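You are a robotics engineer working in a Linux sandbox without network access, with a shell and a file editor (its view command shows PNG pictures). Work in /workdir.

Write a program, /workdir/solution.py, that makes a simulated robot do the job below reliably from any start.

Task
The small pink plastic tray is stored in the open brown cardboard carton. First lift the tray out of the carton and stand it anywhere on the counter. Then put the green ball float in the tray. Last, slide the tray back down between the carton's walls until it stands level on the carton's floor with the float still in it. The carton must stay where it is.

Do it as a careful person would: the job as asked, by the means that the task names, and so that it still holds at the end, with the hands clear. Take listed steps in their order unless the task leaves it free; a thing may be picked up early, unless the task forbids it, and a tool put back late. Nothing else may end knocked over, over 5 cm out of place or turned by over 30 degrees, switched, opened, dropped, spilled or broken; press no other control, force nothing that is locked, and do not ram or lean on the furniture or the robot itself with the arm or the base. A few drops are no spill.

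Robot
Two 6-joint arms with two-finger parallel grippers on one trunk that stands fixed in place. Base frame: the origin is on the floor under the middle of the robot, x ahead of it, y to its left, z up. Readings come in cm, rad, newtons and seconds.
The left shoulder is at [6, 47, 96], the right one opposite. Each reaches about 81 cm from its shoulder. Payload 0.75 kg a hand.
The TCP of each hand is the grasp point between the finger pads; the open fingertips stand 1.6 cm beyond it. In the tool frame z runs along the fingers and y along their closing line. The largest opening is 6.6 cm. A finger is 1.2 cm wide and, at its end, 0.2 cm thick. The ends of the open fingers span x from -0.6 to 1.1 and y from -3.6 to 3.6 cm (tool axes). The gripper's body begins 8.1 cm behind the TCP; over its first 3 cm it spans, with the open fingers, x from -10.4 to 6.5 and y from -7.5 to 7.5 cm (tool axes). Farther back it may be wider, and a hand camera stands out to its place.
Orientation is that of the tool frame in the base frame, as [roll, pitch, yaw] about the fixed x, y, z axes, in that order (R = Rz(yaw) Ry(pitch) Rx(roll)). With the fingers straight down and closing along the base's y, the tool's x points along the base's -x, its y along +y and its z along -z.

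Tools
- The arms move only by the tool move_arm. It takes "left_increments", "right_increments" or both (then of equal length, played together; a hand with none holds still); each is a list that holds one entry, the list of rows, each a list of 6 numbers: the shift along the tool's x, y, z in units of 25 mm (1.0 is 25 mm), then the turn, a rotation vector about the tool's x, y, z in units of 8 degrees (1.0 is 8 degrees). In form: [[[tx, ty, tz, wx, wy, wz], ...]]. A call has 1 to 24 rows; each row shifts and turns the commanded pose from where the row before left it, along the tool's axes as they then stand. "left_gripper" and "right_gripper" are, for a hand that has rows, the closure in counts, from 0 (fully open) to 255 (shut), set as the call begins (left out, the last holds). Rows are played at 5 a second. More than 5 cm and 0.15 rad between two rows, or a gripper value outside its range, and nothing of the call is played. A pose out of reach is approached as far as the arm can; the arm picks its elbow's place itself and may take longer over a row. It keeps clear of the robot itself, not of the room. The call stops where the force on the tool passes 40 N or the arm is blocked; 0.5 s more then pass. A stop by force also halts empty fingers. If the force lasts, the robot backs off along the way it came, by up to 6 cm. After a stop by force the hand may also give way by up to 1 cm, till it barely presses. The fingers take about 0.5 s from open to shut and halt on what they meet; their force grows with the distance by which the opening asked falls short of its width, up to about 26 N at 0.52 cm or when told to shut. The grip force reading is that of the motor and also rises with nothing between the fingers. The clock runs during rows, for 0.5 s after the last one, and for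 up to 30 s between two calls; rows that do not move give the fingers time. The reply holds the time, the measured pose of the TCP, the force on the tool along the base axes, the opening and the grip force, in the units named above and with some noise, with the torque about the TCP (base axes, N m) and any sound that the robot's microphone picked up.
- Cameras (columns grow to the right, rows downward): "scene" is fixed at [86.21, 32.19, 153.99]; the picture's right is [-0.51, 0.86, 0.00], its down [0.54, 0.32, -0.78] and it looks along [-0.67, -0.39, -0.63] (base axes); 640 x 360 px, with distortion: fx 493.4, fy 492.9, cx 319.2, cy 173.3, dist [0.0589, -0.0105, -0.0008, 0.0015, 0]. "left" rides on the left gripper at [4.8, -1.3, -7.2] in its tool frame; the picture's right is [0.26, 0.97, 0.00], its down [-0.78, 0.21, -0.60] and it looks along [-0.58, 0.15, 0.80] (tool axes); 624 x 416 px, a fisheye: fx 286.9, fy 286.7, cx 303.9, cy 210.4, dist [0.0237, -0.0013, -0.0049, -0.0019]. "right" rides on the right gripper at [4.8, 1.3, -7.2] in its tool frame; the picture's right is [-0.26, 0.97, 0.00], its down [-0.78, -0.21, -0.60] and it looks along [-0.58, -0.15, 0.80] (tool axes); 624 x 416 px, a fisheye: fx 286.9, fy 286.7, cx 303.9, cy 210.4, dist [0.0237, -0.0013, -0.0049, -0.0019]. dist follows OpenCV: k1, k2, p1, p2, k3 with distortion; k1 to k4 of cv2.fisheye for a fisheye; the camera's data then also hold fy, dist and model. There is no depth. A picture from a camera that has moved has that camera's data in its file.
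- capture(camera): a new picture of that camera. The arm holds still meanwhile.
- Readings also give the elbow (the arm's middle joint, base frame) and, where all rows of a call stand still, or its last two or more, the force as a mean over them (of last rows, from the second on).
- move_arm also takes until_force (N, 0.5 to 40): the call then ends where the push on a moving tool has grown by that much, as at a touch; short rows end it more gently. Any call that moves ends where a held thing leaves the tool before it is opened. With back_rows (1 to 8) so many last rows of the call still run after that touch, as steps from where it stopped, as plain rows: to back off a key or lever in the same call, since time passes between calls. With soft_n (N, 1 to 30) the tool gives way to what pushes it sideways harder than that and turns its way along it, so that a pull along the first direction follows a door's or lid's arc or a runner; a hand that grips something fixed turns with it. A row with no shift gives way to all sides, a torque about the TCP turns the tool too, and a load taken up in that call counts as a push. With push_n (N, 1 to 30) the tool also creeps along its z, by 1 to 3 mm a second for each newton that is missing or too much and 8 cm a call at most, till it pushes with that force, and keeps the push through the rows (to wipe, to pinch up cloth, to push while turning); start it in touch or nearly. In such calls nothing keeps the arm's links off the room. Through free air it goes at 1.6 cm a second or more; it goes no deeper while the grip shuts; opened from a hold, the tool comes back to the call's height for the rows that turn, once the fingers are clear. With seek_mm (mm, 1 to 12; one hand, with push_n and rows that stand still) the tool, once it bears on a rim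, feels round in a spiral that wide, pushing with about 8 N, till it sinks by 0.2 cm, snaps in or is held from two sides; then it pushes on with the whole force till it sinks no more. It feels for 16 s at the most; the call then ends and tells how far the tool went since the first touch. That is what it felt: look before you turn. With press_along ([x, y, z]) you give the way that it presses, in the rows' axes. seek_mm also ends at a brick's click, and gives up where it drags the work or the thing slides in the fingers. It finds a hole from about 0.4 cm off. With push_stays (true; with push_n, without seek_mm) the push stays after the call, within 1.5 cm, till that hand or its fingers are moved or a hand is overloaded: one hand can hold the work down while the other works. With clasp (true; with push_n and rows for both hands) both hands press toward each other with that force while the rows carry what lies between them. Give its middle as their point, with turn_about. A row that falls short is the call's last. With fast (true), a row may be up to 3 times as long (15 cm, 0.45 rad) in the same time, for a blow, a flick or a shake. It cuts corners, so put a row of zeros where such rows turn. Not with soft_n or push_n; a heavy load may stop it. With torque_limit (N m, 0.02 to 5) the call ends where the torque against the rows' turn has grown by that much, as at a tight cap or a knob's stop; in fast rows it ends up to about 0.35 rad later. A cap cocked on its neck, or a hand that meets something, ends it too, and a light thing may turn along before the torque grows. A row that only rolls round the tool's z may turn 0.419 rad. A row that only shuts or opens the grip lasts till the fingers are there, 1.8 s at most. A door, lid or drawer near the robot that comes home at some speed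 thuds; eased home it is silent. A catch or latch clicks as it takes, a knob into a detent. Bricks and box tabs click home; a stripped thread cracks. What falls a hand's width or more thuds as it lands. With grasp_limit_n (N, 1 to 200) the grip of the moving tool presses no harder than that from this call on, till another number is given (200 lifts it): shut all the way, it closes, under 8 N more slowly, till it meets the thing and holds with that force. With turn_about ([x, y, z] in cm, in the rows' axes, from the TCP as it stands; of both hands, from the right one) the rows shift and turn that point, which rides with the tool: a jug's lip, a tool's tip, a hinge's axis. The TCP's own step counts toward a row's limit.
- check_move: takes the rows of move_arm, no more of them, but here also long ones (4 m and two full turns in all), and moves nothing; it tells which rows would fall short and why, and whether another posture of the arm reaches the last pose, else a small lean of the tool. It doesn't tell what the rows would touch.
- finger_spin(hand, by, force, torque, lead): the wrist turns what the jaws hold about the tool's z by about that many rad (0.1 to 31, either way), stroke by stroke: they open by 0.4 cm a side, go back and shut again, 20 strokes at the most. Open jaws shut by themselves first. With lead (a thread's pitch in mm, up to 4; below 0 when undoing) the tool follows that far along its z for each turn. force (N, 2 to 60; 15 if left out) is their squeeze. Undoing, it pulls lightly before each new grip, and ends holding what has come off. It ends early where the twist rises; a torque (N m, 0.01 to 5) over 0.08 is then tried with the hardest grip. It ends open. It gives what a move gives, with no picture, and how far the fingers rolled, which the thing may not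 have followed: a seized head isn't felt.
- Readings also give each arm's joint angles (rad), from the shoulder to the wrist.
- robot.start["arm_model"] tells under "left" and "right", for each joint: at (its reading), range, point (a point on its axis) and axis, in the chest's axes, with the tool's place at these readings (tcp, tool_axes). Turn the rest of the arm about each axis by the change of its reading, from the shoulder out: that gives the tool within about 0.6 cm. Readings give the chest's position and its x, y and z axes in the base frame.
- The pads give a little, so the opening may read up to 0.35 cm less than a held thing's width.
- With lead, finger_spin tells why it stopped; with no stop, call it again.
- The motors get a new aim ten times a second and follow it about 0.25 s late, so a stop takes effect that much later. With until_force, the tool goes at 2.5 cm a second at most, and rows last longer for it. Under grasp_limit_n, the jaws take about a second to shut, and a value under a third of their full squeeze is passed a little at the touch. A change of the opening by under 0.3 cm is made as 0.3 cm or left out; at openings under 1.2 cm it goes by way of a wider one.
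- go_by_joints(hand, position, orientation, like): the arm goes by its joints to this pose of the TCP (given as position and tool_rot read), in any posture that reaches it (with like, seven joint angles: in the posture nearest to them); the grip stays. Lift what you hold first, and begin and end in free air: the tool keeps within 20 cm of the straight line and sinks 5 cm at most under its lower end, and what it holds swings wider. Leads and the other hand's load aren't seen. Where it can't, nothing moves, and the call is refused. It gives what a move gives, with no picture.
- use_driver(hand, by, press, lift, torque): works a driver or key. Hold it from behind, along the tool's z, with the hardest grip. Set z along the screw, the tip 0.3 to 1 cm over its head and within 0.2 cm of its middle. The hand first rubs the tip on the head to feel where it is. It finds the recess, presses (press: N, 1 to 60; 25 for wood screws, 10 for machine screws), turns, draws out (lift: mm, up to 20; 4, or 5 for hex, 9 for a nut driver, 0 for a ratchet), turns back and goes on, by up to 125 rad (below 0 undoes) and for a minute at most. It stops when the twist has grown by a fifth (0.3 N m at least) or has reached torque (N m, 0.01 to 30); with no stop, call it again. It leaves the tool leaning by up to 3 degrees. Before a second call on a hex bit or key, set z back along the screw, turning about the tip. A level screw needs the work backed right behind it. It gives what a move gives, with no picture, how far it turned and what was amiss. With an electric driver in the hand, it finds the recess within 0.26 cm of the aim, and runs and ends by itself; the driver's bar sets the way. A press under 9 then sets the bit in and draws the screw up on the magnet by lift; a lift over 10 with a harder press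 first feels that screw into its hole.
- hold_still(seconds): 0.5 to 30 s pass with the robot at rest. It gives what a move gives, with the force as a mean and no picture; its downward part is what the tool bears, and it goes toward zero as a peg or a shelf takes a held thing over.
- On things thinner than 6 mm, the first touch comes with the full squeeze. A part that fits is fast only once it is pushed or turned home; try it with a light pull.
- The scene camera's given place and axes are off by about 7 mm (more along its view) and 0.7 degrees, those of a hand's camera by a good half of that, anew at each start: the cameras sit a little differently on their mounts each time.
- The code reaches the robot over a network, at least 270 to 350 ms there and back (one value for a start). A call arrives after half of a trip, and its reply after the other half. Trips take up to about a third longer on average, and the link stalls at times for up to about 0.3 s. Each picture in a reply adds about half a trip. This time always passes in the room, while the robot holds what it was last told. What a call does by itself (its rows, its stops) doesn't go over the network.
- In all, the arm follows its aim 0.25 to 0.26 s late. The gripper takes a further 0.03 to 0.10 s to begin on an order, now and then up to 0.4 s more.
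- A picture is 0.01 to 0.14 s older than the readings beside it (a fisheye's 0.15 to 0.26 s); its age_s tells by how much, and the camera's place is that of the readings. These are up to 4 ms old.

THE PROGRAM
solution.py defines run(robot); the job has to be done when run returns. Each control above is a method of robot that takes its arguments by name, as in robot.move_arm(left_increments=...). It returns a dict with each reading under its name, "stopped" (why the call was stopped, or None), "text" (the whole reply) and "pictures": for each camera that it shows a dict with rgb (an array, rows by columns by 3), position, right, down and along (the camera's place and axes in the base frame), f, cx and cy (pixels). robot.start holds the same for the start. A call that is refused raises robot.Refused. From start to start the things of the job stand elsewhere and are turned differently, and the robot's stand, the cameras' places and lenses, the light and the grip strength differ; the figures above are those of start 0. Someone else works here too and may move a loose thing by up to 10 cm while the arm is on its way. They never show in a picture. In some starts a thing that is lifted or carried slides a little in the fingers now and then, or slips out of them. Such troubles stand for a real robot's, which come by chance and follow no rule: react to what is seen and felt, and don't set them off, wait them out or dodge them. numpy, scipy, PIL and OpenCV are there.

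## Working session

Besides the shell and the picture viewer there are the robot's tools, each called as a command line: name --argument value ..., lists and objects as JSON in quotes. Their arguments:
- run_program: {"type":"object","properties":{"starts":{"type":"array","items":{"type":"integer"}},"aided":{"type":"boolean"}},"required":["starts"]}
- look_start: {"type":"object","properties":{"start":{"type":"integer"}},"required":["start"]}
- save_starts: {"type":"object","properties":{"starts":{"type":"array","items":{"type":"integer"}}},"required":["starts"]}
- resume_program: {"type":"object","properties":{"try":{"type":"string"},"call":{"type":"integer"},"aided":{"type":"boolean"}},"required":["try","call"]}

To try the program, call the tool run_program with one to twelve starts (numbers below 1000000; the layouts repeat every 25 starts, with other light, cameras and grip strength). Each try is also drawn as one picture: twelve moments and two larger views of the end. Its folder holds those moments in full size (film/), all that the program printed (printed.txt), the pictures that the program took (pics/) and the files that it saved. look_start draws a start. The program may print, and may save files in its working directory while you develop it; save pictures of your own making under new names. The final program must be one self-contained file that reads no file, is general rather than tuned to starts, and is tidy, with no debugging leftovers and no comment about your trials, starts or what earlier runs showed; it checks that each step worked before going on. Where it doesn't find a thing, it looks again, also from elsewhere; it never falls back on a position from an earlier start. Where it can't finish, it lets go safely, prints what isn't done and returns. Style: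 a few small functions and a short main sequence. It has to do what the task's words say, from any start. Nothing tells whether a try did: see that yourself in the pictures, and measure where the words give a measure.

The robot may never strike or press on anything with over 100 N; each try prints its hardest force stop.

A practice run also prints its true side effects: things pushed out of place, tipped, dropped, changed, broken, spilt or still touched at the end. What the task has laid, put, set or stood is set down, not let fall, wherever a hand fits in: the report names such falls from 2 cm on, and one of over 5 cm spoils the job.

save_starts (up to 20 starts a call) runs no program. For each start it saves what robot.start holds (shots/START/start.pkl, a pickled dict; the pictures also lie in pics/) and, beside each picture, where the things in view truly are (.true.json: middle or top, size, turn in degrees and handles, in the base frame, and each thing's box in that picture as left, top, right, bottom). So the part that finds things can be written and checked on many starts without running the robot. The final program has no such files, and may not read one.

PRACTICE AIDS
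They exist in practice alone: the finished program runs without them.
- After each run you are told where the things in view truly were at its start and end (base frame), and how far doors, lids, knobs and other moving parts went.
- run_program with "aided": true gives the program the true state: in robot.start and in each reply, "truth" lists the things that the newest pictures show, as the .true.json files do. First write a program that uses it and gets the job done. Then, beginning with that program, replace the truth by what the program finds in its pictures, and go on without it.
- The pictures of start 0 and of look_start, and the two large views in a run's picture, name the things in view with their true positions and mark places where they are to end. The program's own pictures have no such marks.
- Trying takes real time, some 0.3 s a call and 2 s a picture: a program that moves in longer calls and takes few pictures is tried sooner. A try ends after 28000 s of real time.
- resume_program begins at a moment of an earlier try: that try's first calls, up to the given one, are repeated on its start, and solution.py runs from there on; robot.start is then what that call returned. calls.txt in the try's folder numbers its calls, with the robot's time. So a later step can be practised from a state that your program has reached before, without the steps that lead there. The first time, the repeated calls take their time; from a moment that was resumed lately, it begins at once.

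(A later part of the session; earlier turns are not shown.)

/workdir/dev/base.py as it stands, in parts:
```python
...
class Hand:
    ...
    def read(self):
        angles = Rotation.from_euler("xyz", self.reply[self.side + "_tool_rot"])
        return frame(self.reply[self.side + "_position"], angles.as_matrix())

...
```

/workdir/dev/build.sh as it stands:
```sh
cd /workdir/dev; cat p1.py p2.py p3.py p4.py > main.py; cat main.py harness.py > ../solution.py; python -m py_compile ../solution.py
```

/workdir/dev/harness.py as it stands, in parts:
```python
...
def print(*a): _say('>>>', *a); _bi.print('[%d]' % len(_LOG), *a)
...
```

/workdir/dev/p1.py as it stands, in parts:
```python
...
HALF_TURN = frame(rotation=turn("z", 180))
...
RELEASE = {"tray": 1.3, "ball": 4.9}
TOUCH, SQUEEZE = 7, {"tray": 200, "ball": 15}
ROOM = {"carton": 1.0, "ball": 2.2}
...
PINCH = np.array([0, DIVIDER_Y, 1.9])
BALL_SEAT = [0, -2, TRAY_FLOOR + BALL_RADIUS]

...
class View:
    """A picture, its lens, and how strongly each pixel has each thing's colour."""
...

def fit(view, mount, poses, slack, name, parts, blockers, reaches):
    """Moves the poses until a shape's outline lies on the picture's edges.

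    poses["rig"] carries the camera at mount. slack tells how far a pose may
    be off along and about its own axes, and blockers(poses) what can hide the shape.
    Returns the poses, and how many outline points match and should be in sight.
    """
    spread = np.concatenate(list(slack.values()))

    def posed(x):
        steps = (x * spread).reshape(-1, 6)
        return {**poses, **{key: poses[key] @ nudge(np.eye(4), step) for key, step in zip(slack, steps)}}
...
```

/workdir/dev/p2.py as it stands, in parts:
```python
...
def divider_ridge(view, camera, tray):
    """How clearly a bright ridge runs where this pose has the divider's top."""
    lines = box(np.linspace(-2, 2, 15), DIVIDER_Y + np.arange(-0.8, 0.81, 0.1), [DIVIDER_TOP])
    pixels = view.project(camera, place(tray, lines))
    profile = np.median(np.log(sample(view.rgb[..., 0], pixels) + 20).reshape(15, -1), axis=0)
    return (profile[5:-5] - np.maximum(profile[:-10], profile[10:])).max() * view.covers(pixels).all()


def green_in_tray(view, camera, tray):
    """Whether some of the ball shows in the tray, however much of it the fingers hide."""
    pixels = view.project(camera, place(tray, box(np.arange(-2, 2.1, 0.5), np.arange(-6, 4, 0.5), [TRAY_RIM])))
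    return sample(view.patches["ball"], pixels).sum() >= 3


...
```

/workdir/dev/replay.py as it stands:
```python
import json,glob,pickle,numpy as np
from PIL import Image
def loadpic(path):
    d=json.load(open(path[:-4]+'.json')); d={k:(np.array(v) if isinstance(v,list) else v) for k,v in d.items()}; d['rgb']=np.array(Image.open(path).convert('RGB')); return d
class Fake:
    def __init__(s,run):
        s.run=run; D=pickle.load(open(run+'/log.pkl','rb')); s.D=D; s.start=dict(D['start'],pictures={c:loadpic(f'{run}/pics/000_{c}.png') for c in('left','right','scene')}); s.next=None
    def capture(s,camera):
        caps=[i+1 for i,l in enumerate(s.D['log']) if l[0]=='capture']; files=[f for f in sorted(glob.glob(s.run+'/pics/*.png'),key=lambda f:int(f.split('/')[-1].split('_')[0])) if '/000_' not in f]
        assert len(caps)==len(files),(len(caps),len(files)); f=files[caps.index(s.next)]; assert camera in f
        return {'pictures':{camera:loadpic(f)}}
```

```bash
cd /workdir/dev && cat p4.py
```

```text
class Bench:
    """The cameras and hands, and where the things and the counter's edge were last seen."""

    def __init__(self, robot):
        self.scene, self.left, self.right = Eye(robot, "scene"), Hand(robot, "left"), Hand(robot, "right")
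        self.hands, self.things, self.edge, self.set_down = (self.right, self.left), {}, None, set()

    def look(self, eye, *wanted, radius=15):
        """Takes a picture, brings all poses up to date, and returns the names of the things seen.

        A thing that is not being looked for has to show clearly to count as seen.
        """
        self.view, seen = eye.capture(), set()
        poses = {name: levelled(pose) if tilt(pose) < 5 or name == "ball" else pose for name, pose in self.things.items()}
        poses["rig"] = eye.pose
        for name in SHAPES:
            poses.update({n: poses["rig"] @ pose for n, pose in eye.load.items() if n not in seen})
            least = LEAST_SHARE[name] if name in ("carton", *wanted, *eye.load) else CLEAR_SHARE
            found = locate(self.view, eye, poses, name, radius, least)
            if found:
                poses, seen = found, seen | {name}
        eye.learn(poses.pop("rig"))
        eye.load = {name: inv(eye.pose) @ poses[name] for name in eye.load}
        self.things = poses
        return seen

    def ball_in_tray(self):
        x, y, z = (inv(self.things["tray"]) @ self.things["ball"])[:3, 3]
        return abs(x) < 2 and -6 < y < DIVIDER_Y - 1 and z < TRAY_FLOOR + BALL_RADIUS + 0.9

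    def tray_in_carton(self):
        pose = inv(self.things["carton"]) @ self.things["tray"]
        return (abs(pose[:3, 3] - [0, 0, CARTON_FLOOR]) < [3, 2, 0.8]).all() and tilt(pose) < 5

    def tray_on_counter(self):
        pose = inv(self.things["carton"]) @ self.things["tray"]
        return (abs(pose[:2, 3]) > [8, 10]).any() and pose[2, 3] < 1.5 and tilt(pose) < 8


# ---------------------------------------------------------------- planning

def clearance(poses, opening, things, load):
    """The least gap between the things and a hand with its load, for each of the hand's poses."""
    parts = finger_pair(FINGER_TIP, opening) + finger_pair(FINGER_ROOT, opening) + PALM
    parts += [place(pose, BULK[name]) for name, pose in load.items()]
    skins = [place(pose, SKIN[name]) for name, pose in things.items() if name not in load]
    points = (np.vstack([[0, 0, 0], *skins]) - poses[:, None, :3, 3]) @ poses[:, :3, :3]
    return np.min([gap(points, part).min(1) for part in parts], 0)


def risk(hand, poses, opening, things, load):
    """Grows as the arm nears its full stretch and as the hand nears a thing; 1 is at the limit."""
    return np.exp(-hand.spare(poses) / 3) + np.exp(-clearance(poses, opening, things, load) / 0.35)


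def tray_grips(tray, leans=(30, 22, 38), shifts=(0, 0.7, 1.4)):
    """Ways to pinch the divider, in the tray's frame."""
    divider = frame(PINCH, turn("z", 180 * round(heading(tray) / 180)))
    return np.array([divider @ frame([shift, 0, 0], leaning(0, lean)) @ frame([-PAD_X, 0, -TIP_Z])
                     for lean in leans for shift in shifts])


def ball_grips(hand, centre, grasp):
    """Poses of the hand that have the ball at centre, the most natural first."""
    radial = np.degrees(np.arctan2(*(centre - hand.shoulder)[1::-1]))
    return np.array([frame(centre, leaning(radial + swing, lean)) @ frame(-grasp)
                     for lean in (30, 38, 20, 45) for swing in (0, -12, 12, -24, 24, -36, 36, -50, 50, -65, 65)])


def safest(hand, poses, opening, things, load):
    """The first of the poses that is about as safe as any, and its risk."""
    risks = risk(hand, poses, opening, things, load)
    best = np.argmax(risks < risks.min() + 0.05)
    return poses[best], risks[best]


def grip_on(bench, hand, name, *destinations):
    """The safest pose from which to take a thing, and its risk. A grip on the tray also suits its destination."""
    pose = bench.things[name]
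    if name == "ball":
        grips = ball_grips(hand, pose[:3, 3], BALL_GRASP)
        return safest(hand, grips, FULL_OPENING, {n: p for n, p in bench.things.items() if n != name}, {})
    grips, carton = tray_grips(pose), {"carton": bench.things["carton"]}
    risks = sum(risk(hand, where @ grips, OPEN[name], carton, {}) for where in (pose, *destinations))
    best = np.argmax(risks < risks.min() + 0.2)
    return pose @ grips[best], risks[best]


def seat_in_carton(bench, shift):
    carton = bench.things["carton"]
    if abs(heading(inv(carton) @ bench.things["tray"])) > 90:
        carton = carton @ HALF_TURN
    return frame([shift, 0, 0]) @ carton @ frame([0, -0.25, CARTON_FLOOR])


def ball_into(hand, tray, carton, grasp=BALL_GRASP):
    grips = ball_grips(hand, place(tray, BALL_SEAT), grasp)
    return safest(hand, grips, RELEASE["ball"], {"tray": tray, "carton": carton}, {})


def tray_spot(bench, hand, avoid):
    """The place on the counter, clear of the things to avoid, that both arms reach best, and its risk."""
    carton, tray = bench.things["carton"], bench.things["tray"]
    grip, forward = tray_grips(tray)[0], 180 * round(heading(tray) / 180)
    places = place(bench.edge, box(np.arange(3.5, 24, 0.5), np.arange(-26, 26, 0.5), [0]))
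    spots = np.concatenate([np.tile(frame(rotation=turn("z", forward + yaw)), (len(places), 1, 1))
                            for yaw in range(-40, 21, 10)])
    spots[:, :3, 3] = np.tile(places, (7, 1))
    rim = np.einsum("nij,kj->nki", spots[:, :3, :3], TRAY_OUTLINE) + spots[:, None, :3, 3]
    risks = np.exp((0.8 - place(inv(bench.edge), rim)[..., 0].min(1)) / 0.4)
    for name in avoid:
        risks += np.exp((ROOM[name] - gap(rim, place(bench.things[name], BULK[name])).min(1)) / 0.4)
    risks += sum(np.exp(-arm.spare(spots @ grip) / 3) for arm in {hand, bench.left})
    risks += 0.005 * norm(spots[:, :3, 3] - tray[:3, 3], axis=1)
    filling = np.exp(-bench.right.spare(spots @ frame(BALL_SEAT, leaning(forward + 50, 45))) / 3)
    best = np.inf, None
    for i in np.argsort(risks + filling)[:300]:
        if risks[i] + filling[i] < best[0]:
            total = risks[i] + np.exp(-clearance((spots[i] @ grip)[None], OPEN["tray"], {"carton": carton}, {})[0] / 0.35)
            if total + filling[i] < best[0]:
                best = min(best, (total + ball_into(bench.right, spots[i], carton)[1], spots[i]), key=lambda b: b[0])
    return best[::-1]


# ------------------------------------------------------------------- moves

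def travel(bench, hand, goal):
    """Rises if need be, then crosses to the goal, or to above it, on the lowest way that clears everything."""
    for floor in np.arange(COUNTER, COUNTER + 30, 0.5):
        start, end = (raised(pose, max(0, floor - pose[2, 3])) for pose in (hand.pose, goal))
        way = np.array([nudge(start, share * step_between(start, end)) for share in np.linspace(0, 1, 25)])
        if clearance(way, hand.opening, bench.things, hand.load).min() > HEADROOM:
            break
    if start[2, 3] > hand.pose[2, 3] + 0.3:
        hand.go(start, pace=1.5)
    hand.go(end)
    return end


def park(bench, hand):
    travel(bench, hand, hand.home)
    if not hand.calibrated:
        hand.calibrate()


def survey(bench):
    """Looks from one place after another until every thing has been seen."""
    before = {name: bench.things.pop(name) for name in ("tray", "ball") if name in bench.things}
    missing = set(SHAPES) - bench.look(bench.scene, *SHAPES, radius=np.inf)
    for hand in bench.hands:
        park(bench, hand)
    if missing:
        missing -= bench.look(bench.scene, *SHAPES, radius=np.inf)
    places = [pose[:2, 3] for name, pose in {**before, **bench.things}.items() if name in missing or name == "carton"]
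    for x, y in places + [(x, y) for x in (45, 60) for y in (-10, 10, -30, 30, -50, 50)]:
        hand = bench.right if y < 0 else bench.left
        view = frame([x - 8, y, COUNTER + 18], leaning(0, 0))
        if missing and hand.spare(view) > -12:
            travel(bench, hand, view)
            missing -= bench.look(hand, *missing, radius=np.inf)
            park(bench, hand)
    return missing


def line_up(bench, hand, base, relation, offset, tolerance):
    """Looks and corrects until the hand stands offset from its goal. Returns the goal, or None if that has jumped."""
    for _ in range(4):
        if base not in bench.look(hand, base) and base != "carton":
            raise Trouble(f"the {base} is not where it was")
        if len(hand.load) > 1 and not green_in_tray(bench.view, hand.pose @ hand.mount, bench.things["tray"]):
            raise Trouble("the ball has left the tray")
        goal = bench.things[base] @ relation @ inv(hand.grasp)
        miss = step_between(hand.within_reach(frame(offset) @ goal), hand.pose)
        aside = norm(np.cross(miss[:3], offset)) / norm(offset) + 4 * norm(miss[3:] * [0.5, 0.5, 1])
        if aside < tolerance:
            return goal
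        if aside > 3:
            break
        hand.go(frame(offset) @ goal)
        tolerance += 0.15
    hand.go(frame(offset * max(0, 6 / norm(offset) - 1)) @ hand.pose)
    return None


def approach(bench, hand, base, choose, tolerance=0.45):
    """Brings the hand to the pose that choose() names, keeping it true to the base thing by looking.

    An empty hand comes in along its fingers, and a load straight down.
    """
    for _ in range(4):
        goal, danger = choose()
        if danger > 6:
            raise Trouble(f"the {hand.name} hand has no room or reach at the {base}")
        way, legs = (np.array([0, 0, 1]), [2.5, 1.2, -0.3]) if hand.load else (-goal[:3, 2], [9, 3.5, 0])
        relation = inv(bench.things[base]) @ goal @ hand.grasp
        offset = (travel(bench, hand, frame(way * legs[0]) @ goal) - goal)[:3, 3]
        for leg in legs[1:]:
            goal, offset = line_up(bench, hand, base, relation, offset, tolerance), way * leg
            if goal is None:
                break
            hand.go(frame(offset) @ goal, pace=1.0, runs=1 if leg < 0 else 2)
        else:
            return
    raise Trouble(f"the {hand.name} hand does not settle at the {base}")


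def pick_up(bench, hand, name, *destinations):
    hand.grip(OPEN[name])
    approach(bench, hand, name, lambda: grip_on(bench, hand, name, *destinations))
    for squeeze in (TOUCH, SQUEEZE[name]):
        hand.grip(0, grasp_limit_n=squeeze)
    if not 0.5 * WIDTH[name] < hand.opening < WIDTH[name] + 0.4:
        raise Trouble(f"the fingers missed the {name}")
    names = [name] + ["ball"] * int(name == "tray" and bench.ball_in_tray())
    hand.load, hand.origin = {n: inv(hand.pose) @ bench.things[n] for n in names}, bench.things[name]
    if name == "tray":
        hand.load[name] = pinched(hand.grasp)
    bench.set_down.discard(name)
    hand.go(raised(hand.pose, 2), pace=0.8, runs=1)
    bench.look(hand)


def let_go(bench, hand):
    """Opens, draws back along the fingers, and looks at what is left there."""
    name, load, opening = hand.held, hand.load, RELEASE.get(hand.held, hand.opening + 1.3)
    bench.things.update({n: hand.pose @ pose for n, pose in load.items()})
    bench.set_down.add(name)
    hand.load = {}
    hand.grip(min(opening, FULL_OPENING))
    hand.go(hand.pose @ frame([0, 0, -7]), pace=1.2, runs=1)
    hand.grip(FULL_OPENING if name != "tray" else 4)
    return bench.look(hand, "tray", *load)


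# ------------------------------------------------------------------- steps

def best_hand(bench, name):
    """The hand whose job the thing is, unless only the other reaches it."""
    usual, other = bench.hands if name == "ball" else bench.hands[::-1]
    return usual if other.load or grip_on(bench, usual, name)[1] < max(3, grip_on(bench, other, name)[1]) else other


def find_edge(bench):
    hand, carton = bench.left, bench.things["carton"]
    travel(bench, hand, frame([min(31, carton[0, 3] - 8), carton[1, 3] + 3, COUNTER + 18], leaning(0, 0)))
    if "carton" not in bench.look(hand, "tray"):
        raise Trouble("the carton is not where it was")
    bench.edge = counter_edge(bench.view, hand, bench.things["carton"])


def take_ball_aside(bench, spot):
    """Takes the ball off the tray's spot, and keeps hold of it there on the counter."""
    hand, aside = bench.right, bench.things["ball"].copy()
    aside[1, 3] = spot[1, 3] - 24
    park(bench, bench.left)
    pick_up(bench, hand, "ball")
    goal = frame(aside[:3, 3], hand.pose[:3, :3]) @ frame(-hand.grasp[:3, 3])
    travel(bench, hand, raised(goal, 1))
    hand.go(goal, pace=0.8, runs=1)
    hand.origin = bench.things["ball"] = goal @ hand.grasp


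def stand_tray(bench):
    if bench.edge is None:
        find_edge(bench)
    hand = best_hand(bench, "tray")
    spot, danger = tray_spot(bench, hand, ["carton"])
    if not bench.right.load and not bench.ball_in_tray():
        clear_spot, clear_danger = tray_spot(bench, hand, ["carton", "ball"])
        if clear_danger < danger + 0.5 or hand is bench.right:
            spot = clear_spot
        else:
            take_ball_aside(bench, spot)
    pick_up(bench, hand, "tray", spot)
    approach(bench, hand, "carton", lambda: (spot @ inv(hand.grasp), 0), tolerance=0.8)
    if "tray" not in let_go(bench, hand) or not bench.tray_on_counter():
        raise Trouble("the tray does not stand on the counter")
    park(bench, hand)


def fill_tray(bench):
    hand = bench.right if bench.right.load else best_hand(bench, "ball")
    if not hand.load:
        pick_up(bench, hand, "ball")
    approach(bench, hand, "tray",
             lambda: ball_into(hand, bench.things["tray"], bench.things["carton"], hand.grasp[:3, 3]))
    if not let_go(bench, hand) >= {"tray", "ball"} or not bench.ball_in_tray():
        raise Trouble("the ball is not seen in the tray")
    park(bench, hand)


def return_tray(bench):
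    hand = bench.left

    def seat():
        poses = np.array([seat_in_carton(bench, shift) @ inv(hand.grasp) for shift in (0, 0.5, 1)])
        return safest(hand, poses, RELEASE["tray"], bench.things, hand.load)

    pick_up(bench, hand, "tray", seat_in_carton(bench, 0.5))
    approach(bench, hand, "carton", seat)
    if let_go(bench, hand) != set(SHAPES) or not (bench.tray_in_carton() and bench.ball_in_tray()):
        raise Trouble("the tray is not seen level in the carton with the ball in it")
    park(bench, hand)


def tray_is_ready(bench):
    """Whether the tray has been stood on the counter where the ball can be put in."""
    return ("tray" in bench.set_down and bench.tray_on_counter()
            and ball_into(bench.right, bench.things["tray"], bench.things["carton"])[1] < 3)


def free_hands(bench):
    """Puts back whatever is still held, and takes the hands away from the things."""
    for hand in bench.hands[::-1]:
        try:
            if hand.load:
                travel(bench, hand, raised(hand.origin @ inv(hand.grasp), 1))
                hand.go(hand.origin @ inv(hand.grasp), pace=1.0, runs=1)
            if hand.pose[2, 3] < COUNTER + 12:
                let_go(bench, hand)
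            park(bench, hand)
        except Trouble as trouble:
            print(f"While freeing the hands: {trouble}.")


def run(robot):
    bench = Bench(robot)
    for _ in range(ROUNDS):
        try:
            missing = survey(bench)
            if missing:
                print(f"The {' and the '.join(sorted(missing))} cannot be found.")
                break
            if not bench.ball_in_tray():
                if not tray_is_ready(bench):
                    stand_tray(bench)
                fill_tray(bench)
            if best_hand(bench, "tray") is not bench.left:
                stand_tray(bench)
            return_tray(bench)
            print("Done: the tray stands in the carton with the ball in it.")
            return
        except Trouble as trouble:
            print(f"Trouble: {trouble}.")
            free_hands(bench)
    print("Not done: the tray is not back in the carton with the ball in it.")
```

```bash
cd /workdir/dev && cat harness.py mkres.py rl.py tl.py; ls /workdir/runs
```

```text
# ---- development harness
import pickle as _pk, time as _tm, traceback as _tb, builtins as _bi
np.set_printoptions(precision=2, suppress=True, linewidth=220)
_LOG, _LOOKS, _TRUTH, _OUT = [], [], {}, []
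def _say(*a): _OUT.append(' '.join(str(x) for x in a))
def print(*a): _say('>>>', *a); _bi.print('[%d]' % len(_LOG), *a)
class _Spy:
    def __init__(s, r): s.r, s.start, s.Refused = r, r.start, r.Refused; s.note(r.start)
    def note(s, rep):
        if rep.get('truth'): _TRUTH.clear()
        for t in rep.get('truth') or []:
            _TRUTH[{'pink desk tray': 'tray', 'ball float': 'ball', 'open line carton': 'carton'}.get(t['name'], t['name'])] = t
    def __getattr__(s, n):
        def call(**k):
            rep = getattr(s.r, n)(**k); s.note(rep)
            _LOG.append((n, k, {a: b for a, b in rep.items() if a != 'pictures'}))
            if rep.get('stopped'): print('STOPPED', rep['stopped'][:110])
            extra = [l for l in rep['text'].split('\n') if not l.startswith(('time', 'left', 'right', 'chest', 'taken', 'stop'))]
            if extra: print('TEXT', extra)
            return rep
        return call
_run, _look, _go, _grip, _fit, _SH = run, Bench.look, Hand.go, Hand.grip, fit, []
def fit(*a):
    r = _fit(*a); _SH.append((a[4], r[1], r[2])); return r
def _look2(b, eye, *wanted, radius=15):
    before = dict(things=dict(b.things), offset=eye.offset, twist=eye.twist, mount=eye.mount, read_mount=eye.read_mount, load=dict(eye.load), opening=getattr(eye, 'opening', None), name=eye.name, radius=radius, wanted=wanted)
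    _SH.clear(); seen = _look(b, eye, *wanted, radius=radius); _LOOKS.append(dict(call=len(_LOG), before=before, things=dict(b.things), rig=eye.pose, seen=seen, truth=dict(_TRUTH)))
    _say('[%d] look' % len(_LOG), eye.name, 'off', eye.offset, np.degrees(rotvec(eye.twist)).round(1), 'edge', None if b.edge is None else (inv(b.things['carton']) @ b.edge)[0, 3].round(1))
    for n in SHAPES:
        sh = [s[1:] for s in _SH if s[0] == n]; line = '      %-6s %s %s' % (n, 'seen' if n in seen else '----', sh[:2] + ([len(sh), max(sh[2:])] if sh[2:] else []))
        if n in seen and 'carton' in b.things:
            p = inv(b.things['carton']) @ b.things[n]; c = place(p, [0, 0, 1.8 * (n == 'tray')])
            if n == 'carton': line += ' %s %.1f' % (b.things[n][:3, 3], heading(b.things[n]))
            else: line += ' %s' % c + (' yaw %.1f tilt %.1f' % (heading(p), tilt(p)) if n == 'tray' else '')
            if n in eye.load: line += ' inhand %s %s' % (eye.load[n][:3, 3], np.degrees(rotvec(eye.load[n][:3, :3] @ (leaning(0, 30) if n == 'tray' else eye.load[n][:3, :3].T))).round(1))
            if n != 'carton' and n in _TRUTH and _C: line += '  ERR %s' % (c - np.array(_TRUTH[n]['centre']) + _C[0]) + (' true yaw %s tilt %s' % (_TRUTH[n]['yaw'] + 90, _TRUTH[n]['tilt']) if n == 'tray' else '')
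        if 'carton' in _TRUTH: _C[:] = [np.array([*_TRUTH['carton']['centre'][:2], 92])]
        _say(line)
    return seen
_C, _B, _STATES, _init = [], [], {}, Bench.__init__
def _init2(b, robot): _init(b, robot); _B[:] = [b]
Bench.__init__ = _init2
def _state(b):
    d = {k: v for k, v in vars(b).items() if k not in ('scene', 'left', 'right', 'hands', 'view')}
    return _pk.dumps((d, {n: {k: v for k, v in vars(getattr(b, n)).items() if k != 'robot'} for n in ('scene', 'left', 'right')}))
def _go2(h, goal, pace=2.0, runs=2):
    n = len(_LOG)
    try: _go(h, goal, pace, runs); _STATES[len(_LOG)] = _state(_B[0])
    finally: _say('[%d] go %s x%d' % (len(_LOG), h.name, len(_LOG) - n), goal[:3, 3], 'az %.0f lean %.0f' % (np.degrees(np.arctan2(goal[1, 2], goal[0, 2])), 180 - tilt(goal)), 'err', (h.pose - goal)[:3, 3], 'spare %.1f' % h.spare(goal), 'open', h.opening)
def _grip2(h, o, **k):
    try: _grip(h, o, **k)
    finally: _say('[%d] grip' % len(_LOG), h.name, o, '->', h.opening)
Bench.look, Hand.go, Hand.grip = _look2, _go2, _grip2
def _wrap(n):
    f = globals()[n]
    def g(*a, **k): _say('==', n, *[x for x in a if isinstance(x, str)]); return f(*a, **k)
    globals()[n] = g
for _n in 'survey stand_tray fill_tray return_tray take_ball_aside free_hands pick_up let_go approach'.split(): _wrap(_n)
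def run(robot):
    t0 = _tm.process_time()
    try: _run(_Spy(robot))
    except Exception: print(_tb.format_exc())
    _say('cpu', round(_tm.process_time() - t0, 1)); open('trace.txt', 'w').write('\n'.join(_OUT) + '\n')
    _pk.dump(dict(start={k: v for k, v in robot.start.items() if k != 'pictures'}, log=_LOG, looks=_LOOKS, states=_STATES), open('log.pkl', 'wb'))
"""mkres.py RUN CALL BODYFILE [statements]: solution.py that restores the program's state at CALL and runs test(bench, robot) of BODYFILE"""
import pickle,sys,base64,zlib
run,call,body=sys.argv[1],int(sys.argv[2]),open(sys.argv[3]).read()
d=pickle.load(open(f'../runs/{run}/log.pkl','rb'))
main=''.join(open(f'p{i}.py').read() for i in (1,2,3,4))
open('counter','w').write('0')
open('../solution.py','w').write(main+open('harness.py').read()+f'''
import base64, zlib
_S=_pk.loads(zlib.decompress(base64.b64decode({base64.b64encode(zlib.compress(d['states'][call]))!r})))
_job=_run
def _restore(b,robot):
    vars(b).update(_S[0])
    for n,c in (('scene',Eye),('left',Hand),('right',Hand)):
        e=c.__new__(c); vars(e).update(_S[1][n]); e.robot=robot; setattr(b,n,e)
    b.hands=(b.right,b.left); _B[:]=[b]
def _run(robot):
    j=int(open('/workdir/dev/counter').read()); open('/workdir/dev/counter','w').write(str(j+1))
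    b=Bench.__new__(Bench); _restore(b,robot); test(b,robot,j)
def carry_on(b,robot):
    global Bench
    free_hands(b); Bench=lambda r: b; _job(robot)
'''+body+'\n'+'\n'.join(sys.argv[4:])+'\n')
import sys
for f in ('p1','p2','p3','p4'): exec(open('/workdir/dev/'+f+'.py').read())
from replay import *
from PIL import Image, ImageDraw
np.set_printoptions(precision=2,suppress=True,linewidth=220)
def setup(run,call):
    F=Fake('/workdir/runs/'+run); B=Bench(F); L=[l for l in F.D['looks'] if l['call']==call][0]; b=L['before']
    eye=getattr(B,b['name']); B.things=dict(b['things'])
    for k in ('offset','twist','mount','read_mount','opening'): setattr(eye,k,b[k])
    eye.load=dict(b['load']); F.next=call
    return F,B,eye,L
def draw(view,eye,things,scale=2):
    im=Image.fromarray(view.lens['rgb']).resize((view.rgb.shape[1]*scale,view.rgb.shape[0]*scale),Image.BICUBIC); d=ImageDraw.Draw(im); cam=eye.pose@eye.mount
    items=[(place(p,part),c) for (n,c) in (('carton','yellow'),('tray','cyan'),('ball','red')) if n in things for p in [things[n]] for part in SHAPES[n]]+[(place(eye.pose,f),'blue') for f in eye.fingers()]
    for part,c in items:
        pts=outline(cam[:3,3],part,view.lens['f']/3)[0]
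        for x,y in (view.project(cam,pts)+.5)*scale-.5: d.rectangle([x-.5,y-.5,x+.5,y+.5],fill=c)
    return im
def sheet(ims,cols=2,path='/tmp/a.png'):
    w,h=ims[0].size; S=Image.new('RGB',(w*cols,h*((len(ims)+cols-1)//cols)))
    for i,im in enumerate(ims): S.paste(im,(w*(i%cols),h*(i//cols)))
    if S.size[0]>1900: S=S.resize((1900,int(S.size[1]*1900/S.size[0])),Image.LANCZOS)
    S.save(path)
if __name__=='__main__':
    ims=[]
    for a in sys.argv[2:]:
        F,B,eye,L=setup(sys.argv[1],int(a)); seen=B.look(eye,*L['before'].get('wanted',SHAPES),radius=L['before']['radius']); print(a,seen); im=draw(B.view,eye,B.things); ImageDraw.Draw(im).text((5,5),a+' '+str(seen),fill='red'); ims.append(im)
    sheet(ims,min(2,len(ims)))
import pickle,sys,numpy as np
d=pickle.load(open(f'../runs/{sys.argv[1]}/log.pkl','rb'))
a,b=(int(sys.argv[2]),int(sys.argv[3])) if len(sys.argv)>2 else (0,999)
for i,(n,k,r) in enumerate(d['log'],1):
    if a<=i<=b:
        t={x['name']:x for x in r.get('truth') or []}
        f=lambda n: (t[n]['centre'],t[n].get('yaw'),t[n].get('tilt')) if n in t else None
        h='left' if 'left_increments' in k or k.get('camera')=='left' else 'right'
        print(i,n[:4],h,r.get('time'),r.get(h+'_position'),r.get(h+'_grip_width'),r.get(h+'_force'),'| C',f('open line carton'),'T',f('pink desk tray'),'B',f('ball float'))
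003_start0
004_start0
004_start9
005_start0
005_start1
005_start10
005_start11
005_start2
005_start3
005_start4
005_start5
005_start6
005_start7
005_start8
005_start9
006_start0
006_start1
007_start0
007_start11
007_start14
007_start2
007_start23
007_start5
008_start14
009_start10
009_start12
009_start3
009_start4
009_start6
009_start7
009_start8
009_start9
010_start11
010_start12
010_start13
010_start14
010_start22
010_start23
010_start5
010_start6
011_start11
011_start12
012_start11
013_start13
013_start14
013_start15
013_start16
013_start22
013_start23
013_start5
013_start6
014_start22
015_start22
016_start22
017_start22
018_start22
019_start22
020_start22
021_start22
022_start22
023_start22
024_start22
025_start22
026_start22
027_start22
028_start22
029_start22
030_start22
031_start22
032_start22
033_start22
034_start22
035_start22
```

```bash
cd /workdir/dev && cat replay.py && cat > t_ridge.py <<'E'
import sys,glob
sys.argv=sys.argv[:1]
exec(open('rl.py').read().split("if __name__")[0])
for run in sorted(glob.glob('/workdir/runs/01[013]_*')):
    run=run.split('/')[-1]
    F=Fake('/workdir/runs/'+run)
    out=[]
    for L in F.D['looks']:
        if 'tray' not in L['seen'] or 'tray' in L['before']['load']: continue
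        F.next=L['call']
        try: view=View(F.capture(camera=L['before']['name'])['pictures'][L['before']['name']])
        except Exception as e: print(e); continue
        cam=L['rig']@L['before']['mount']; t=L['things']['tray']
        out.append('%d%s %.2f/%.2f'%(L['call'],L['before']['name'][0],divider_ridge(view,cam,t),divider_ridge(view,cam,t@HALF_TURN)))
    print(run,' | '.join(out))
E
python t_ridge.py
```

```text
import json,glob,pickle,numpy as np
from PIL import Image
def loadpic(path):
    d=json.load(open(path[:-4]+'.json')); d={k:(np.array(v) if isinstance(v,list) else v) for k,v in d.items()}; d['rgb']=np.array(Image.open(path).convert('RGB')); return d
class Fake:
    def __init__(s,run):
        s.run=run; D=pickle.load(open(run+'/log.pkl','rb')); s.D=D; s.start=dict(D['start'],pictures={c:loadpic(f'{run}/pics/000_{c}.png') for c in('left','right','scene')}); s.next=None
    def capture(s,camera):
        caps=[i+1 for i,l in enumerate(s.D['log']) if l[0]=='capture']; files=[f for f in sorted(glob.glob(s.run+'/pics/*.png'),key=lambda f:int(f.split('/')[-1].split('_')[0])) if '/000_' not in f]
        assert len(caps)==len(files),(len(caps),len(files)); f=files[caps.index(s.next)]; assert camera in f
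        return {'pictures':{camera:loadpic(f)}}
010_start11 1s 0.31/0.00 | 8l 0.24/-0.05 | 28l 0.53/-0.08 | 30l 0.52/-0.12 | 32l 1.05/-0.03
010_start12 1s 0.37/0.00 | 7l 0.41/-0.02 | 11l 0.48/-0.06 | 13l 0.52/0.04
010_start13 1s -0.02/-0.05 | 9l 0.41/-0.21 | 13l 0.47/-0.09 | 15l 0.79/-0.06
010_start14 1s 0.64/-0.09 | 7l 0.27/-0.03 | 16r 0.00/0.00 | 18r 0.00/0.00 | 30l 0.39/-0.17 | 32l 0.40/-0.16 | 34l 0.87/-0.06
010_start22 1s 0.34/-0.00 | 7l 0.31/-0.08 | 26l 0.43/-0.08 | 28l 1.01/0.07
010_start23 1s 0.29/0.01 | 9l 0.36/-0.03 | 12l 0.42/-0.09 | 14l 0.99/-0.02
010_start5 1s 0.27/-0.02 | 8l 0.35/-0.12 | 16r 0.05/0.04 | 30l 0.36/-0.15 | 33l 0.38/-0.12 | 35l 0.40/-0.11 | 37l 0.93/-0.04
010_start6 1s 0.30/-0.01 | 8l 0.34/-0.15 | 30l 0.40/-0.12 | 32l 0.43/-0.11 | 34l 0.85/-0.05
011_start11 1s 0.31/0.00 | 8l 0.24/-0.05 | 28l 0.49/-0.09 | 30l 0.50/-0.09 | 32l 0.90/-0.04 | 47l 0.24/-0.06 | 52r 0.00/-0.11 | 54r 0.42/-0.15 | 56r 0.52/-0.08 | 61r 0.29/0.20 | 66l 0.48/-0.01 | 69l 0.94/0.12 | 80l 0.65/-0.20 | 84s 0.48/-0.03 | 90l 0.71/-0.08 | 92l 0.68/-0.09 | 94l 1.11/-0.05 | 109l 0.61/-0.10
011_start12 1s 0.37/0.00 | 7l 0.36/-0.04 | 11l 0.49/-0.07 | 13l 0.65/0.11 | 27l 0.52/-0.07 | 33r 0.25/0.00 | 35r 0.00/0.00 | 37r -0.00/0.00 | 41r 0.00/0.00 | 45r 0.03/0.23 | 48r 0.41/-0.01 | 50r 0.48/-0.06 | 55r 0.40/0.26 | 60l 0.68/-0.15 | 63l 0.71/0.06 | 78l 0.65/-0.07
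013_start13 1s -0.02/-0.05 | 9l 0.42/-0.20 | 13l 0.46/-0.08 | 15l 0.46/-0.06 | 30l 0.48/-0.13 | 36r 0.26/0.00 | 38r 0.25/-0.00 | 50r 0.03/-0.10 | 52r 0.28/-0.01 | 55r 0.47/-0.09 | 60r 0.27/0.20 | 66l 0.55/-0.15 | 69l 0.85/-0.18 | 87l 0.57/-0.12
013_start14 1s 0.64/-0.09 | 7l 0.30/-0.03 | 16r 0.16/0.00 | 19r 0.17/-0.00 | 32l 0.42/-0.17 | 34l 0.41/-0.17 | 36l 0.63/-0.06 | 53l 0.40/-0.11 | 59r 0.32/0.13 | 62r 0.32/0.18 | 65r 0.01/-0.35 | 67r -0.00/-0.03 | 72r -0.01/0.02 | 78l 0.51/0.11 | 80l 1.00/0.18 | 98l 0.50/0.01
013_start15 1s 0.19/-0.02 | 9l 0.27/-0.03 | 30l 0.49/-0.11 | 32l 0.82/-0.03 | 47l 0.46/-0.06 | 54r 0.29/0.01 | 56r 0.29/-0.01 | 58r 0.52/-0.14 | 63r 0.31/0.25 | 68l 0.51/-0.13 | 70l 0.80/-0.07 | 86l 0.59/-0.10
013_start16 1s 0.15/-0.00 | 7l 0.30/-0.01 | 10l 0.34/-0.09 | 12l 0.73/-0.05 | 28l 0.36/-0.10 | 46r 0.08/0.07 | 50r -0.05/0.51 | 52r -0.07/0.27 | 54r -0.04/0.05 | 56r -0.02/0.04 | 58r -0.07/0.03 | 60r -0.04/0.04 | 65r -0.07/0.32 | 70l 0.01/0.45 | 72l -0.04/0.22 | 80l 0.01/0.60 | 84s 0.42/-0.03 | 89l 0.39/-0.12 | 92l 0.38/-0.11 | 95l 0.59/-0.13 | 111l 0.57/-0.07
013_start22 1s 0.34/-0.00 | 7l 0.30/-0.08 | 28l 0.41/-0.08 | 30l 0.58/0.08 | 46l 0.32/-0.10 | 51r 0.16/-0.19 | 53r 0.44/-0.00 | 58r 0.22/-0.12 | 63l 0.51/-0.18 | 66l 0.64/0.02 | 69l 0.56/0.04 | 86l 0.40/-0.10 | 91s 0.59/-0.01 | 94s 0.59/-0.03 | 96r 0.23/-0.01 | 100l -0.01/-0.10 | 103r 0.27/-0.02 | 107l 0.11/-0.07 | 110r 0.10/-0.01
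013_start23 1s 0.29/0.01 | 9l 0.35/0.01 | 12l 0.46/-0.10 | 14l 0.99/-0.04 | 30l 0.38/-0.11 | 40r 0.07/0.03 | 48r 0.40/-0.04 | 50r 0.45/0.06 | 53r 0.01/0.04 | 58r -0.01/0.04 | 64l 0.48/-0.14 | 67l 0.49/-0.14 | 70l 1.00/-0.10 | 86l 0.55/-0.06
013_start5 1s 0.27/-0.02 | 8l 0.31/-0.04 | 17r 0.06/0.06 | 31l 0.35/-0.17 | 35l 0.44/-0.15 | 37l 0.96/-0.08 | 53l 0.34/-0.10 | 60r 0.07/-0.13 | 64r 0.30/-0.02 | 66r 0.40/-0.05 | 71r 0.29/0.28 | 76l 0.42/-0.11 | 78l 0.41/-0.07 | 80l 0.91/0.09 | 97l 0.47/-0.07
013_start6 1s 0.30/-0.01 | 7l 0.31/-0.09 | 27l 0.43/-0.09 | 29l 0.97/-0.05 | 44l 0.44/-0.10 | 49r 0.18/-0.05 | 51r 0.24/-0.19 | 53r 0.47/-0.04 | 58r 0.31/0.01 | 63l 0.46/-0.18 | 65l 0.89/-0.19 | 80l 0.51/-0.06
```

```bash
cd /workdir/dev && python - <<'E'
import re
s=open('p1.py').read()
s=s.replace('{"tray": 200, "ball": 15}','{"tray": 14, "ball": 15}').replace('BALL_SEAT = [0, -2,','BALL_SEAT = [0, -0.4,')
open('p1.py','w').write(s)
s=open('p2.py').read()
s=s.replace('''def green_in_tray(''','''def right_way_round(view, camera, tray, last):
    """Of the tray's two ways round, that in which the divider shows; in doubt, the way it last was."""
    return max(tray, tray @ HALF_TURN, key=lambda p: divider_ridge(view, camera, p) + 0.25 * (p[:3, 1] @ last[:3, 1] > 0))


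def green_in_tray(''')
s=s.replace('''            if name == "tray":
                found[name] = max(found[name], found[name] @ HALF_TURN, key=lambda p: divider_ridge(view, camera, p))
''','')
s=s.replace('''                                       blockers, reaches)
        return matched''','''                                       blockers, reaches)
        if name == "tray" and name not in eye.load:
            found[name] = right_way_round(view, camera, found[name], poses.get(name, np.zeros((4, 4))))
        return matched''')
open('p2.py','w').write(s)
E
sh build.sh; python rl.py 013_start16 46 50 70; python rl.py 011_start12 45
```

```text
46 {'tray', 'carton', 'ball'}
50 {'tray', 'carton', 'ball'}
70 {'tray', 'carton', 'ball'}
45 {'ball', 'tray'}
```

run_program --starts '[26,42,43,44,45,46,49,47]' --aided true

```text
start 26: the program ran to its end; ended at 145 s after 83 calls; force stops 0; side effects: none; picture: runs/036_start26/film.png
truly, at the start (base frame, cm): pink desk tray middle [45.9, 7.0, 94.2], turned -90.0 degrees; glass counter top [71.5, -5.0, 92.0], turned -90.0 degrees; ball float middle [48.5, -10.7, 94.1], turned 127.0 degrees; line carton top [45.9, 7.0, 92.4], turned 0.0 degrees; open line carton middle [45.9, 7.0, 94.7], turned 0.0 degrees
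truly, at the end (base frame, cm): pink desk tray middle [46.0, 6.8, 94.2], turned -90.0 degrees; ball float middle [46.0, 6.5, 94.9], turned 95.0 degrees; line carton top [45.9, 7.0, 92.4], turned 0.0 degrees; open line carton middle [45.9, 7.0, 94.7], turned 0.0 degrees; steel washer dish middle [63.0, -40.0, 92.7], turned -90.0 degrees
truly, parts that move: small reel bail turns from 0 (shut) to 140 (open) degrees: -0 at the start, -0 to -0 on the way, -0 at the end; big reel bail turns from 0 (shut) to 140 (open) degrees: -0 at the start, -0 to -0 on the way, -0 at the end
[83] Done: the tray stands in the carton with the ball in it.

start 42: the program ran to its end; ended at 159 s after 89 calls; force stops 0; side effects: none; picture: runs/036_start42/film.png
truly, at the start (base frame, cm): pink desk tray middle [48.0, 12.0, 94.2], turned -90.0 degrees; glass counter top [81.5, 0.0, 92.0], turned -90.0 degrees; ball float middle [50.2, -3.3, 94.1], turned -44.0 degrees; line carton top [48.0, 12.0, 92.4], turned 0.0 degrees; open line carton middle [48.0, 12.0, 94.7], turned 0.0 degrees
truly, at the end (base frame, cm): pink desk tray middle [48.2, 11.7, 94.2], turned -90.0 degrees; glass counter top [81.5, 0.0, 92.0], turned -90.0 degrees; ball float middle [47.9, 11.2, 94.9], turned -99.0 degrees; line carton top [48.0, 12.0, 92.4], turned 0.0 degrees; open line carton middle [48.0, 12.0, 94.7], turned 0.0 degrees; steel washer dish middle [73.0, -35.0, 92.7], turned -90.0 degrees
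[89] Done: the tray stands in the carton with the ball in it.

start 43: the program ran to its end; ended at 142 s after 85 calls; force stops 0; side effects: none; picture: runs/036_start43/film.png
truly, at the start (base frame, cm): pink desk tray middle [49.5, 12.0, 94.2], turned -90.0 degrees; glass counter top [76.5, 0.0, 92.0], turned -90.0 degrees; ball float middle [52.4, -3.4, 94.1], turned -25.0 degrees; line carton top [49.5, 12.0, 92.4], turned 0.0 degrees; open line carton middle [49.5, 12.0, 94.7], turned 0.0 degrees; toothbrush middle [66.0, -58.0, 92.8], turned -93.0 degrees
truly, at the end (base frame, cm): pink desk tray middle [49.6, 11.8, 94.2], turned -90.0 degrees; glass counter top [76.5, 0.0, 92.0], turned -90.0 degrees; ball float middle [49.7, 11.5, 94.9], turned -60.0 degrees; line carton top [49.5, 12.0, 92.4], turned 0.0 degrees; open line carton middle [49.5, 12.0, 94.7], turned 0.0 degrees; steel washer dish middle [68.0, -35.0, 92.7], turned -90.0 degrees; brass shim washer middle [69.2, -36.2, 92.4], turned -90.0 degrees
[85] Done: the tray stands in the carton with the ball in it.

start 44: the program ran to its end; ended at 226 s after 130 calls; force stops 0; side effects: none; picture: runs/036_start44/film.png
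truly, at the start (base frame, cm): pink desk tray middle [46.4, 12.0, 94.2], turned -90.0 degrees; glass counter top [81.5, 0.0, 92.0], turned -90.0 degrees; ball float middle [53.8, -3.6, 94.1], turned 6.0 degrees; line carton top [46.4, 12.0, 92.4], turned 0.0 degrees; open line carton middle [46.4, 12.0, 94.7], turned 0.0 degrees
truly, at the end (base frame, cm): pink desk tray middle [47.2, 11.9, 94.2], turned -92.0 degrees; ball float middle [47.3, 7.9, 94.9], turned -76.0 degrees; line carton top [46.3, 12.0, 92.4], turned 0.0 degrees; open line carton middle [46.3, 12.0, 94.7], turned 0.0 degrees; steel washer dish middle [73.0, -35.0, 92.7], turned -90.0 degrees
[52] Trouble: the tray is not where it was.
[130] Done: the tray stands in the carton with the ball in it.

start 45: the program ran to its end; ended at 149 s after 86 calls; force stops 1, the hardest at 40 N; side effects: none; picture: runs/036_start45/film.png
truly, at the start (base frame, cm): pink desk tray middle [41.1, 12.0, 94.2], turned -90.0 degrees; glass counter top [81.5, 0.0, 92.0], turned -90.0 degrees; ball float middle [47.7, -4.9, 94.1], turned -149.0 degrees; line carton top [41.1, 12.0, 92.4], turned 0.0 degrees; open line carton middle [41.1, 12.0, 94.7], turned 0.0 degrees
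truly, at the end (base frame, cm): pink desk tray middle [41.1, 11.8, 94.2], turned -90.0 degrees; ball float middle [41.2, 11.4, 94.9], turned 174.0 degrees; line carton top [41.1, 12.0, 92.4], turned 0.0 degrees; open line carton middle [41.1, 12.0, 94.7], turned 0.0 degrees; steel washer dish middle [73.0, -35.0, 92.7], turned -90.0 degrees
[39] STOPPED stopped in row 4 (left hand): the force on the tool passed its limit at 40 N (the readings are from after the 
[86] Done: the tray stands in the carton with the ball in it.

start 46: the program ran to its end; ended at 146 s after 81 calls; force stops 0; side effects: none; picture: runs/036_start46/film.png
truly, at the start (base frame, cm): pink desk tray middle [45.9, 12.0, 94.2], turned -90.0 degrees; glass counter top [71.5, 0.0, 92.0], turned -90.0 degrees; ball float middle [52.5, -5.1, 94.1], turned -23.0 degrees; line carton top [45.9, 12.0, 92.4], turned 0.0 degrees; open line carton middle [45.9, 12.0, 94.7], turned 0.0 degrees
truly, at the end (base frame, cm): pink desk tray middle [46.1, 11.7, 94.2], turned -90.0 degrees; ball float middle [45.8, 11.2, 94.9], turned -57.0 degrees; line carton top [45.9, 12.0, 92.4], turned 0.0 degrees; open line carton middle [45.9, 12.0, 94.7], turned 0.0 degrees; steel washer dish middle [63.0, -35.0, 92.7], turned -90.0 degrees; toothbrush middle [61.0, -58.0, 92.8], turned -93.0 degrees
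truly, parts that move: big reel bail turns from 0 (shut) to 140 (open) degrees: -0 at the start, -0 to -0 on the way, -0 at the end; small reel bail turns from 0 (shut) to 140 (open) degrees: -0 at the start, -0 to -0 on the way, -0 at the end; small reel rotor turns from 0 (shut) to 360 (open) degrees: -1.1 at the start, -1.1 to -1.1 on the way, -1.1 at the end
[81] Done: the tray stands in the carton with the ball in it.

start 49: the program ran to its end; ended at 139 s after 82 calls; force stops 0; side effects: none; picture: runs/036_start49/film.png
truly, at the start (base frame, cm): pink desk tray middle [48.8, 12.0, 94.2], turned -90.0 degrees; glass counter top [81.5, 0.0, 92.0], turned -90.0 degrees; ball float middle [50.7, -3.8, 94.1], turned 115.0 degrees; line carton top [48.8, 12.0, 92.4], turned 0.0 degrees; open line carton middle [48.8, 12.0, 94.7], turned 0.0 degrees
truly, at the end (base frame, cm): pink desk tray middle [48.8, 11.7, 94.2], turned -90.0 degrees; glass counter top [81.5, 0.0, 92.0], turned -90.0 degrees; ball float middle [48.5, 11.2, 94.9], turned 82.0 degrees; line carton top [48.8, 12.0, 92.4], turned 0.0 degrees; open line carton middle [48.8, 12.0, 94.7], turned 0.0 degrees; steel washer dish middle [73.0, -35.0, 92.7], turned -90.0 degrees; brass shim washer middle [74.2, -36.2, 92.4], turned -90.0 degrees
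[82] Done: the tray stands in the carton with the ball in it.

start 47: the program ran to its end; ended at 165 s after 90 calls; force stops 0; side effects: none; picture: runs/036_start47/film.png
truly, at the start (base frame, cm): pink desk tray middle [44.9, 7.0, 94.2], turned -90.0 degrees; glass counter top [81.5, -5.0, 92.0], turned -90.0 degrees; ball float middle [48.6, -10.7, 94.1], turned 16.0 degrees; line carton top [44.9, 7.0, 92.4], turned 0.0 degrees; open line carton middle [44.9, 7.0, 94.7], turned 0.0 degrees
truly, at the end (base frame, cm): pink desk tray middle [46.1, 6.9, 94.2], turned -90.0 degrees; ball float middle [46.0, 6.5, 94.9], turned -20.0 degrees; line carton top [44.9, 7.0, 92.4], turned 0.0 degrees; open line carton middle [44.9, 7.0, 94.7], turned 0.0 degrees
[90] Done: the tray stands in the carton with the ball in it.
```

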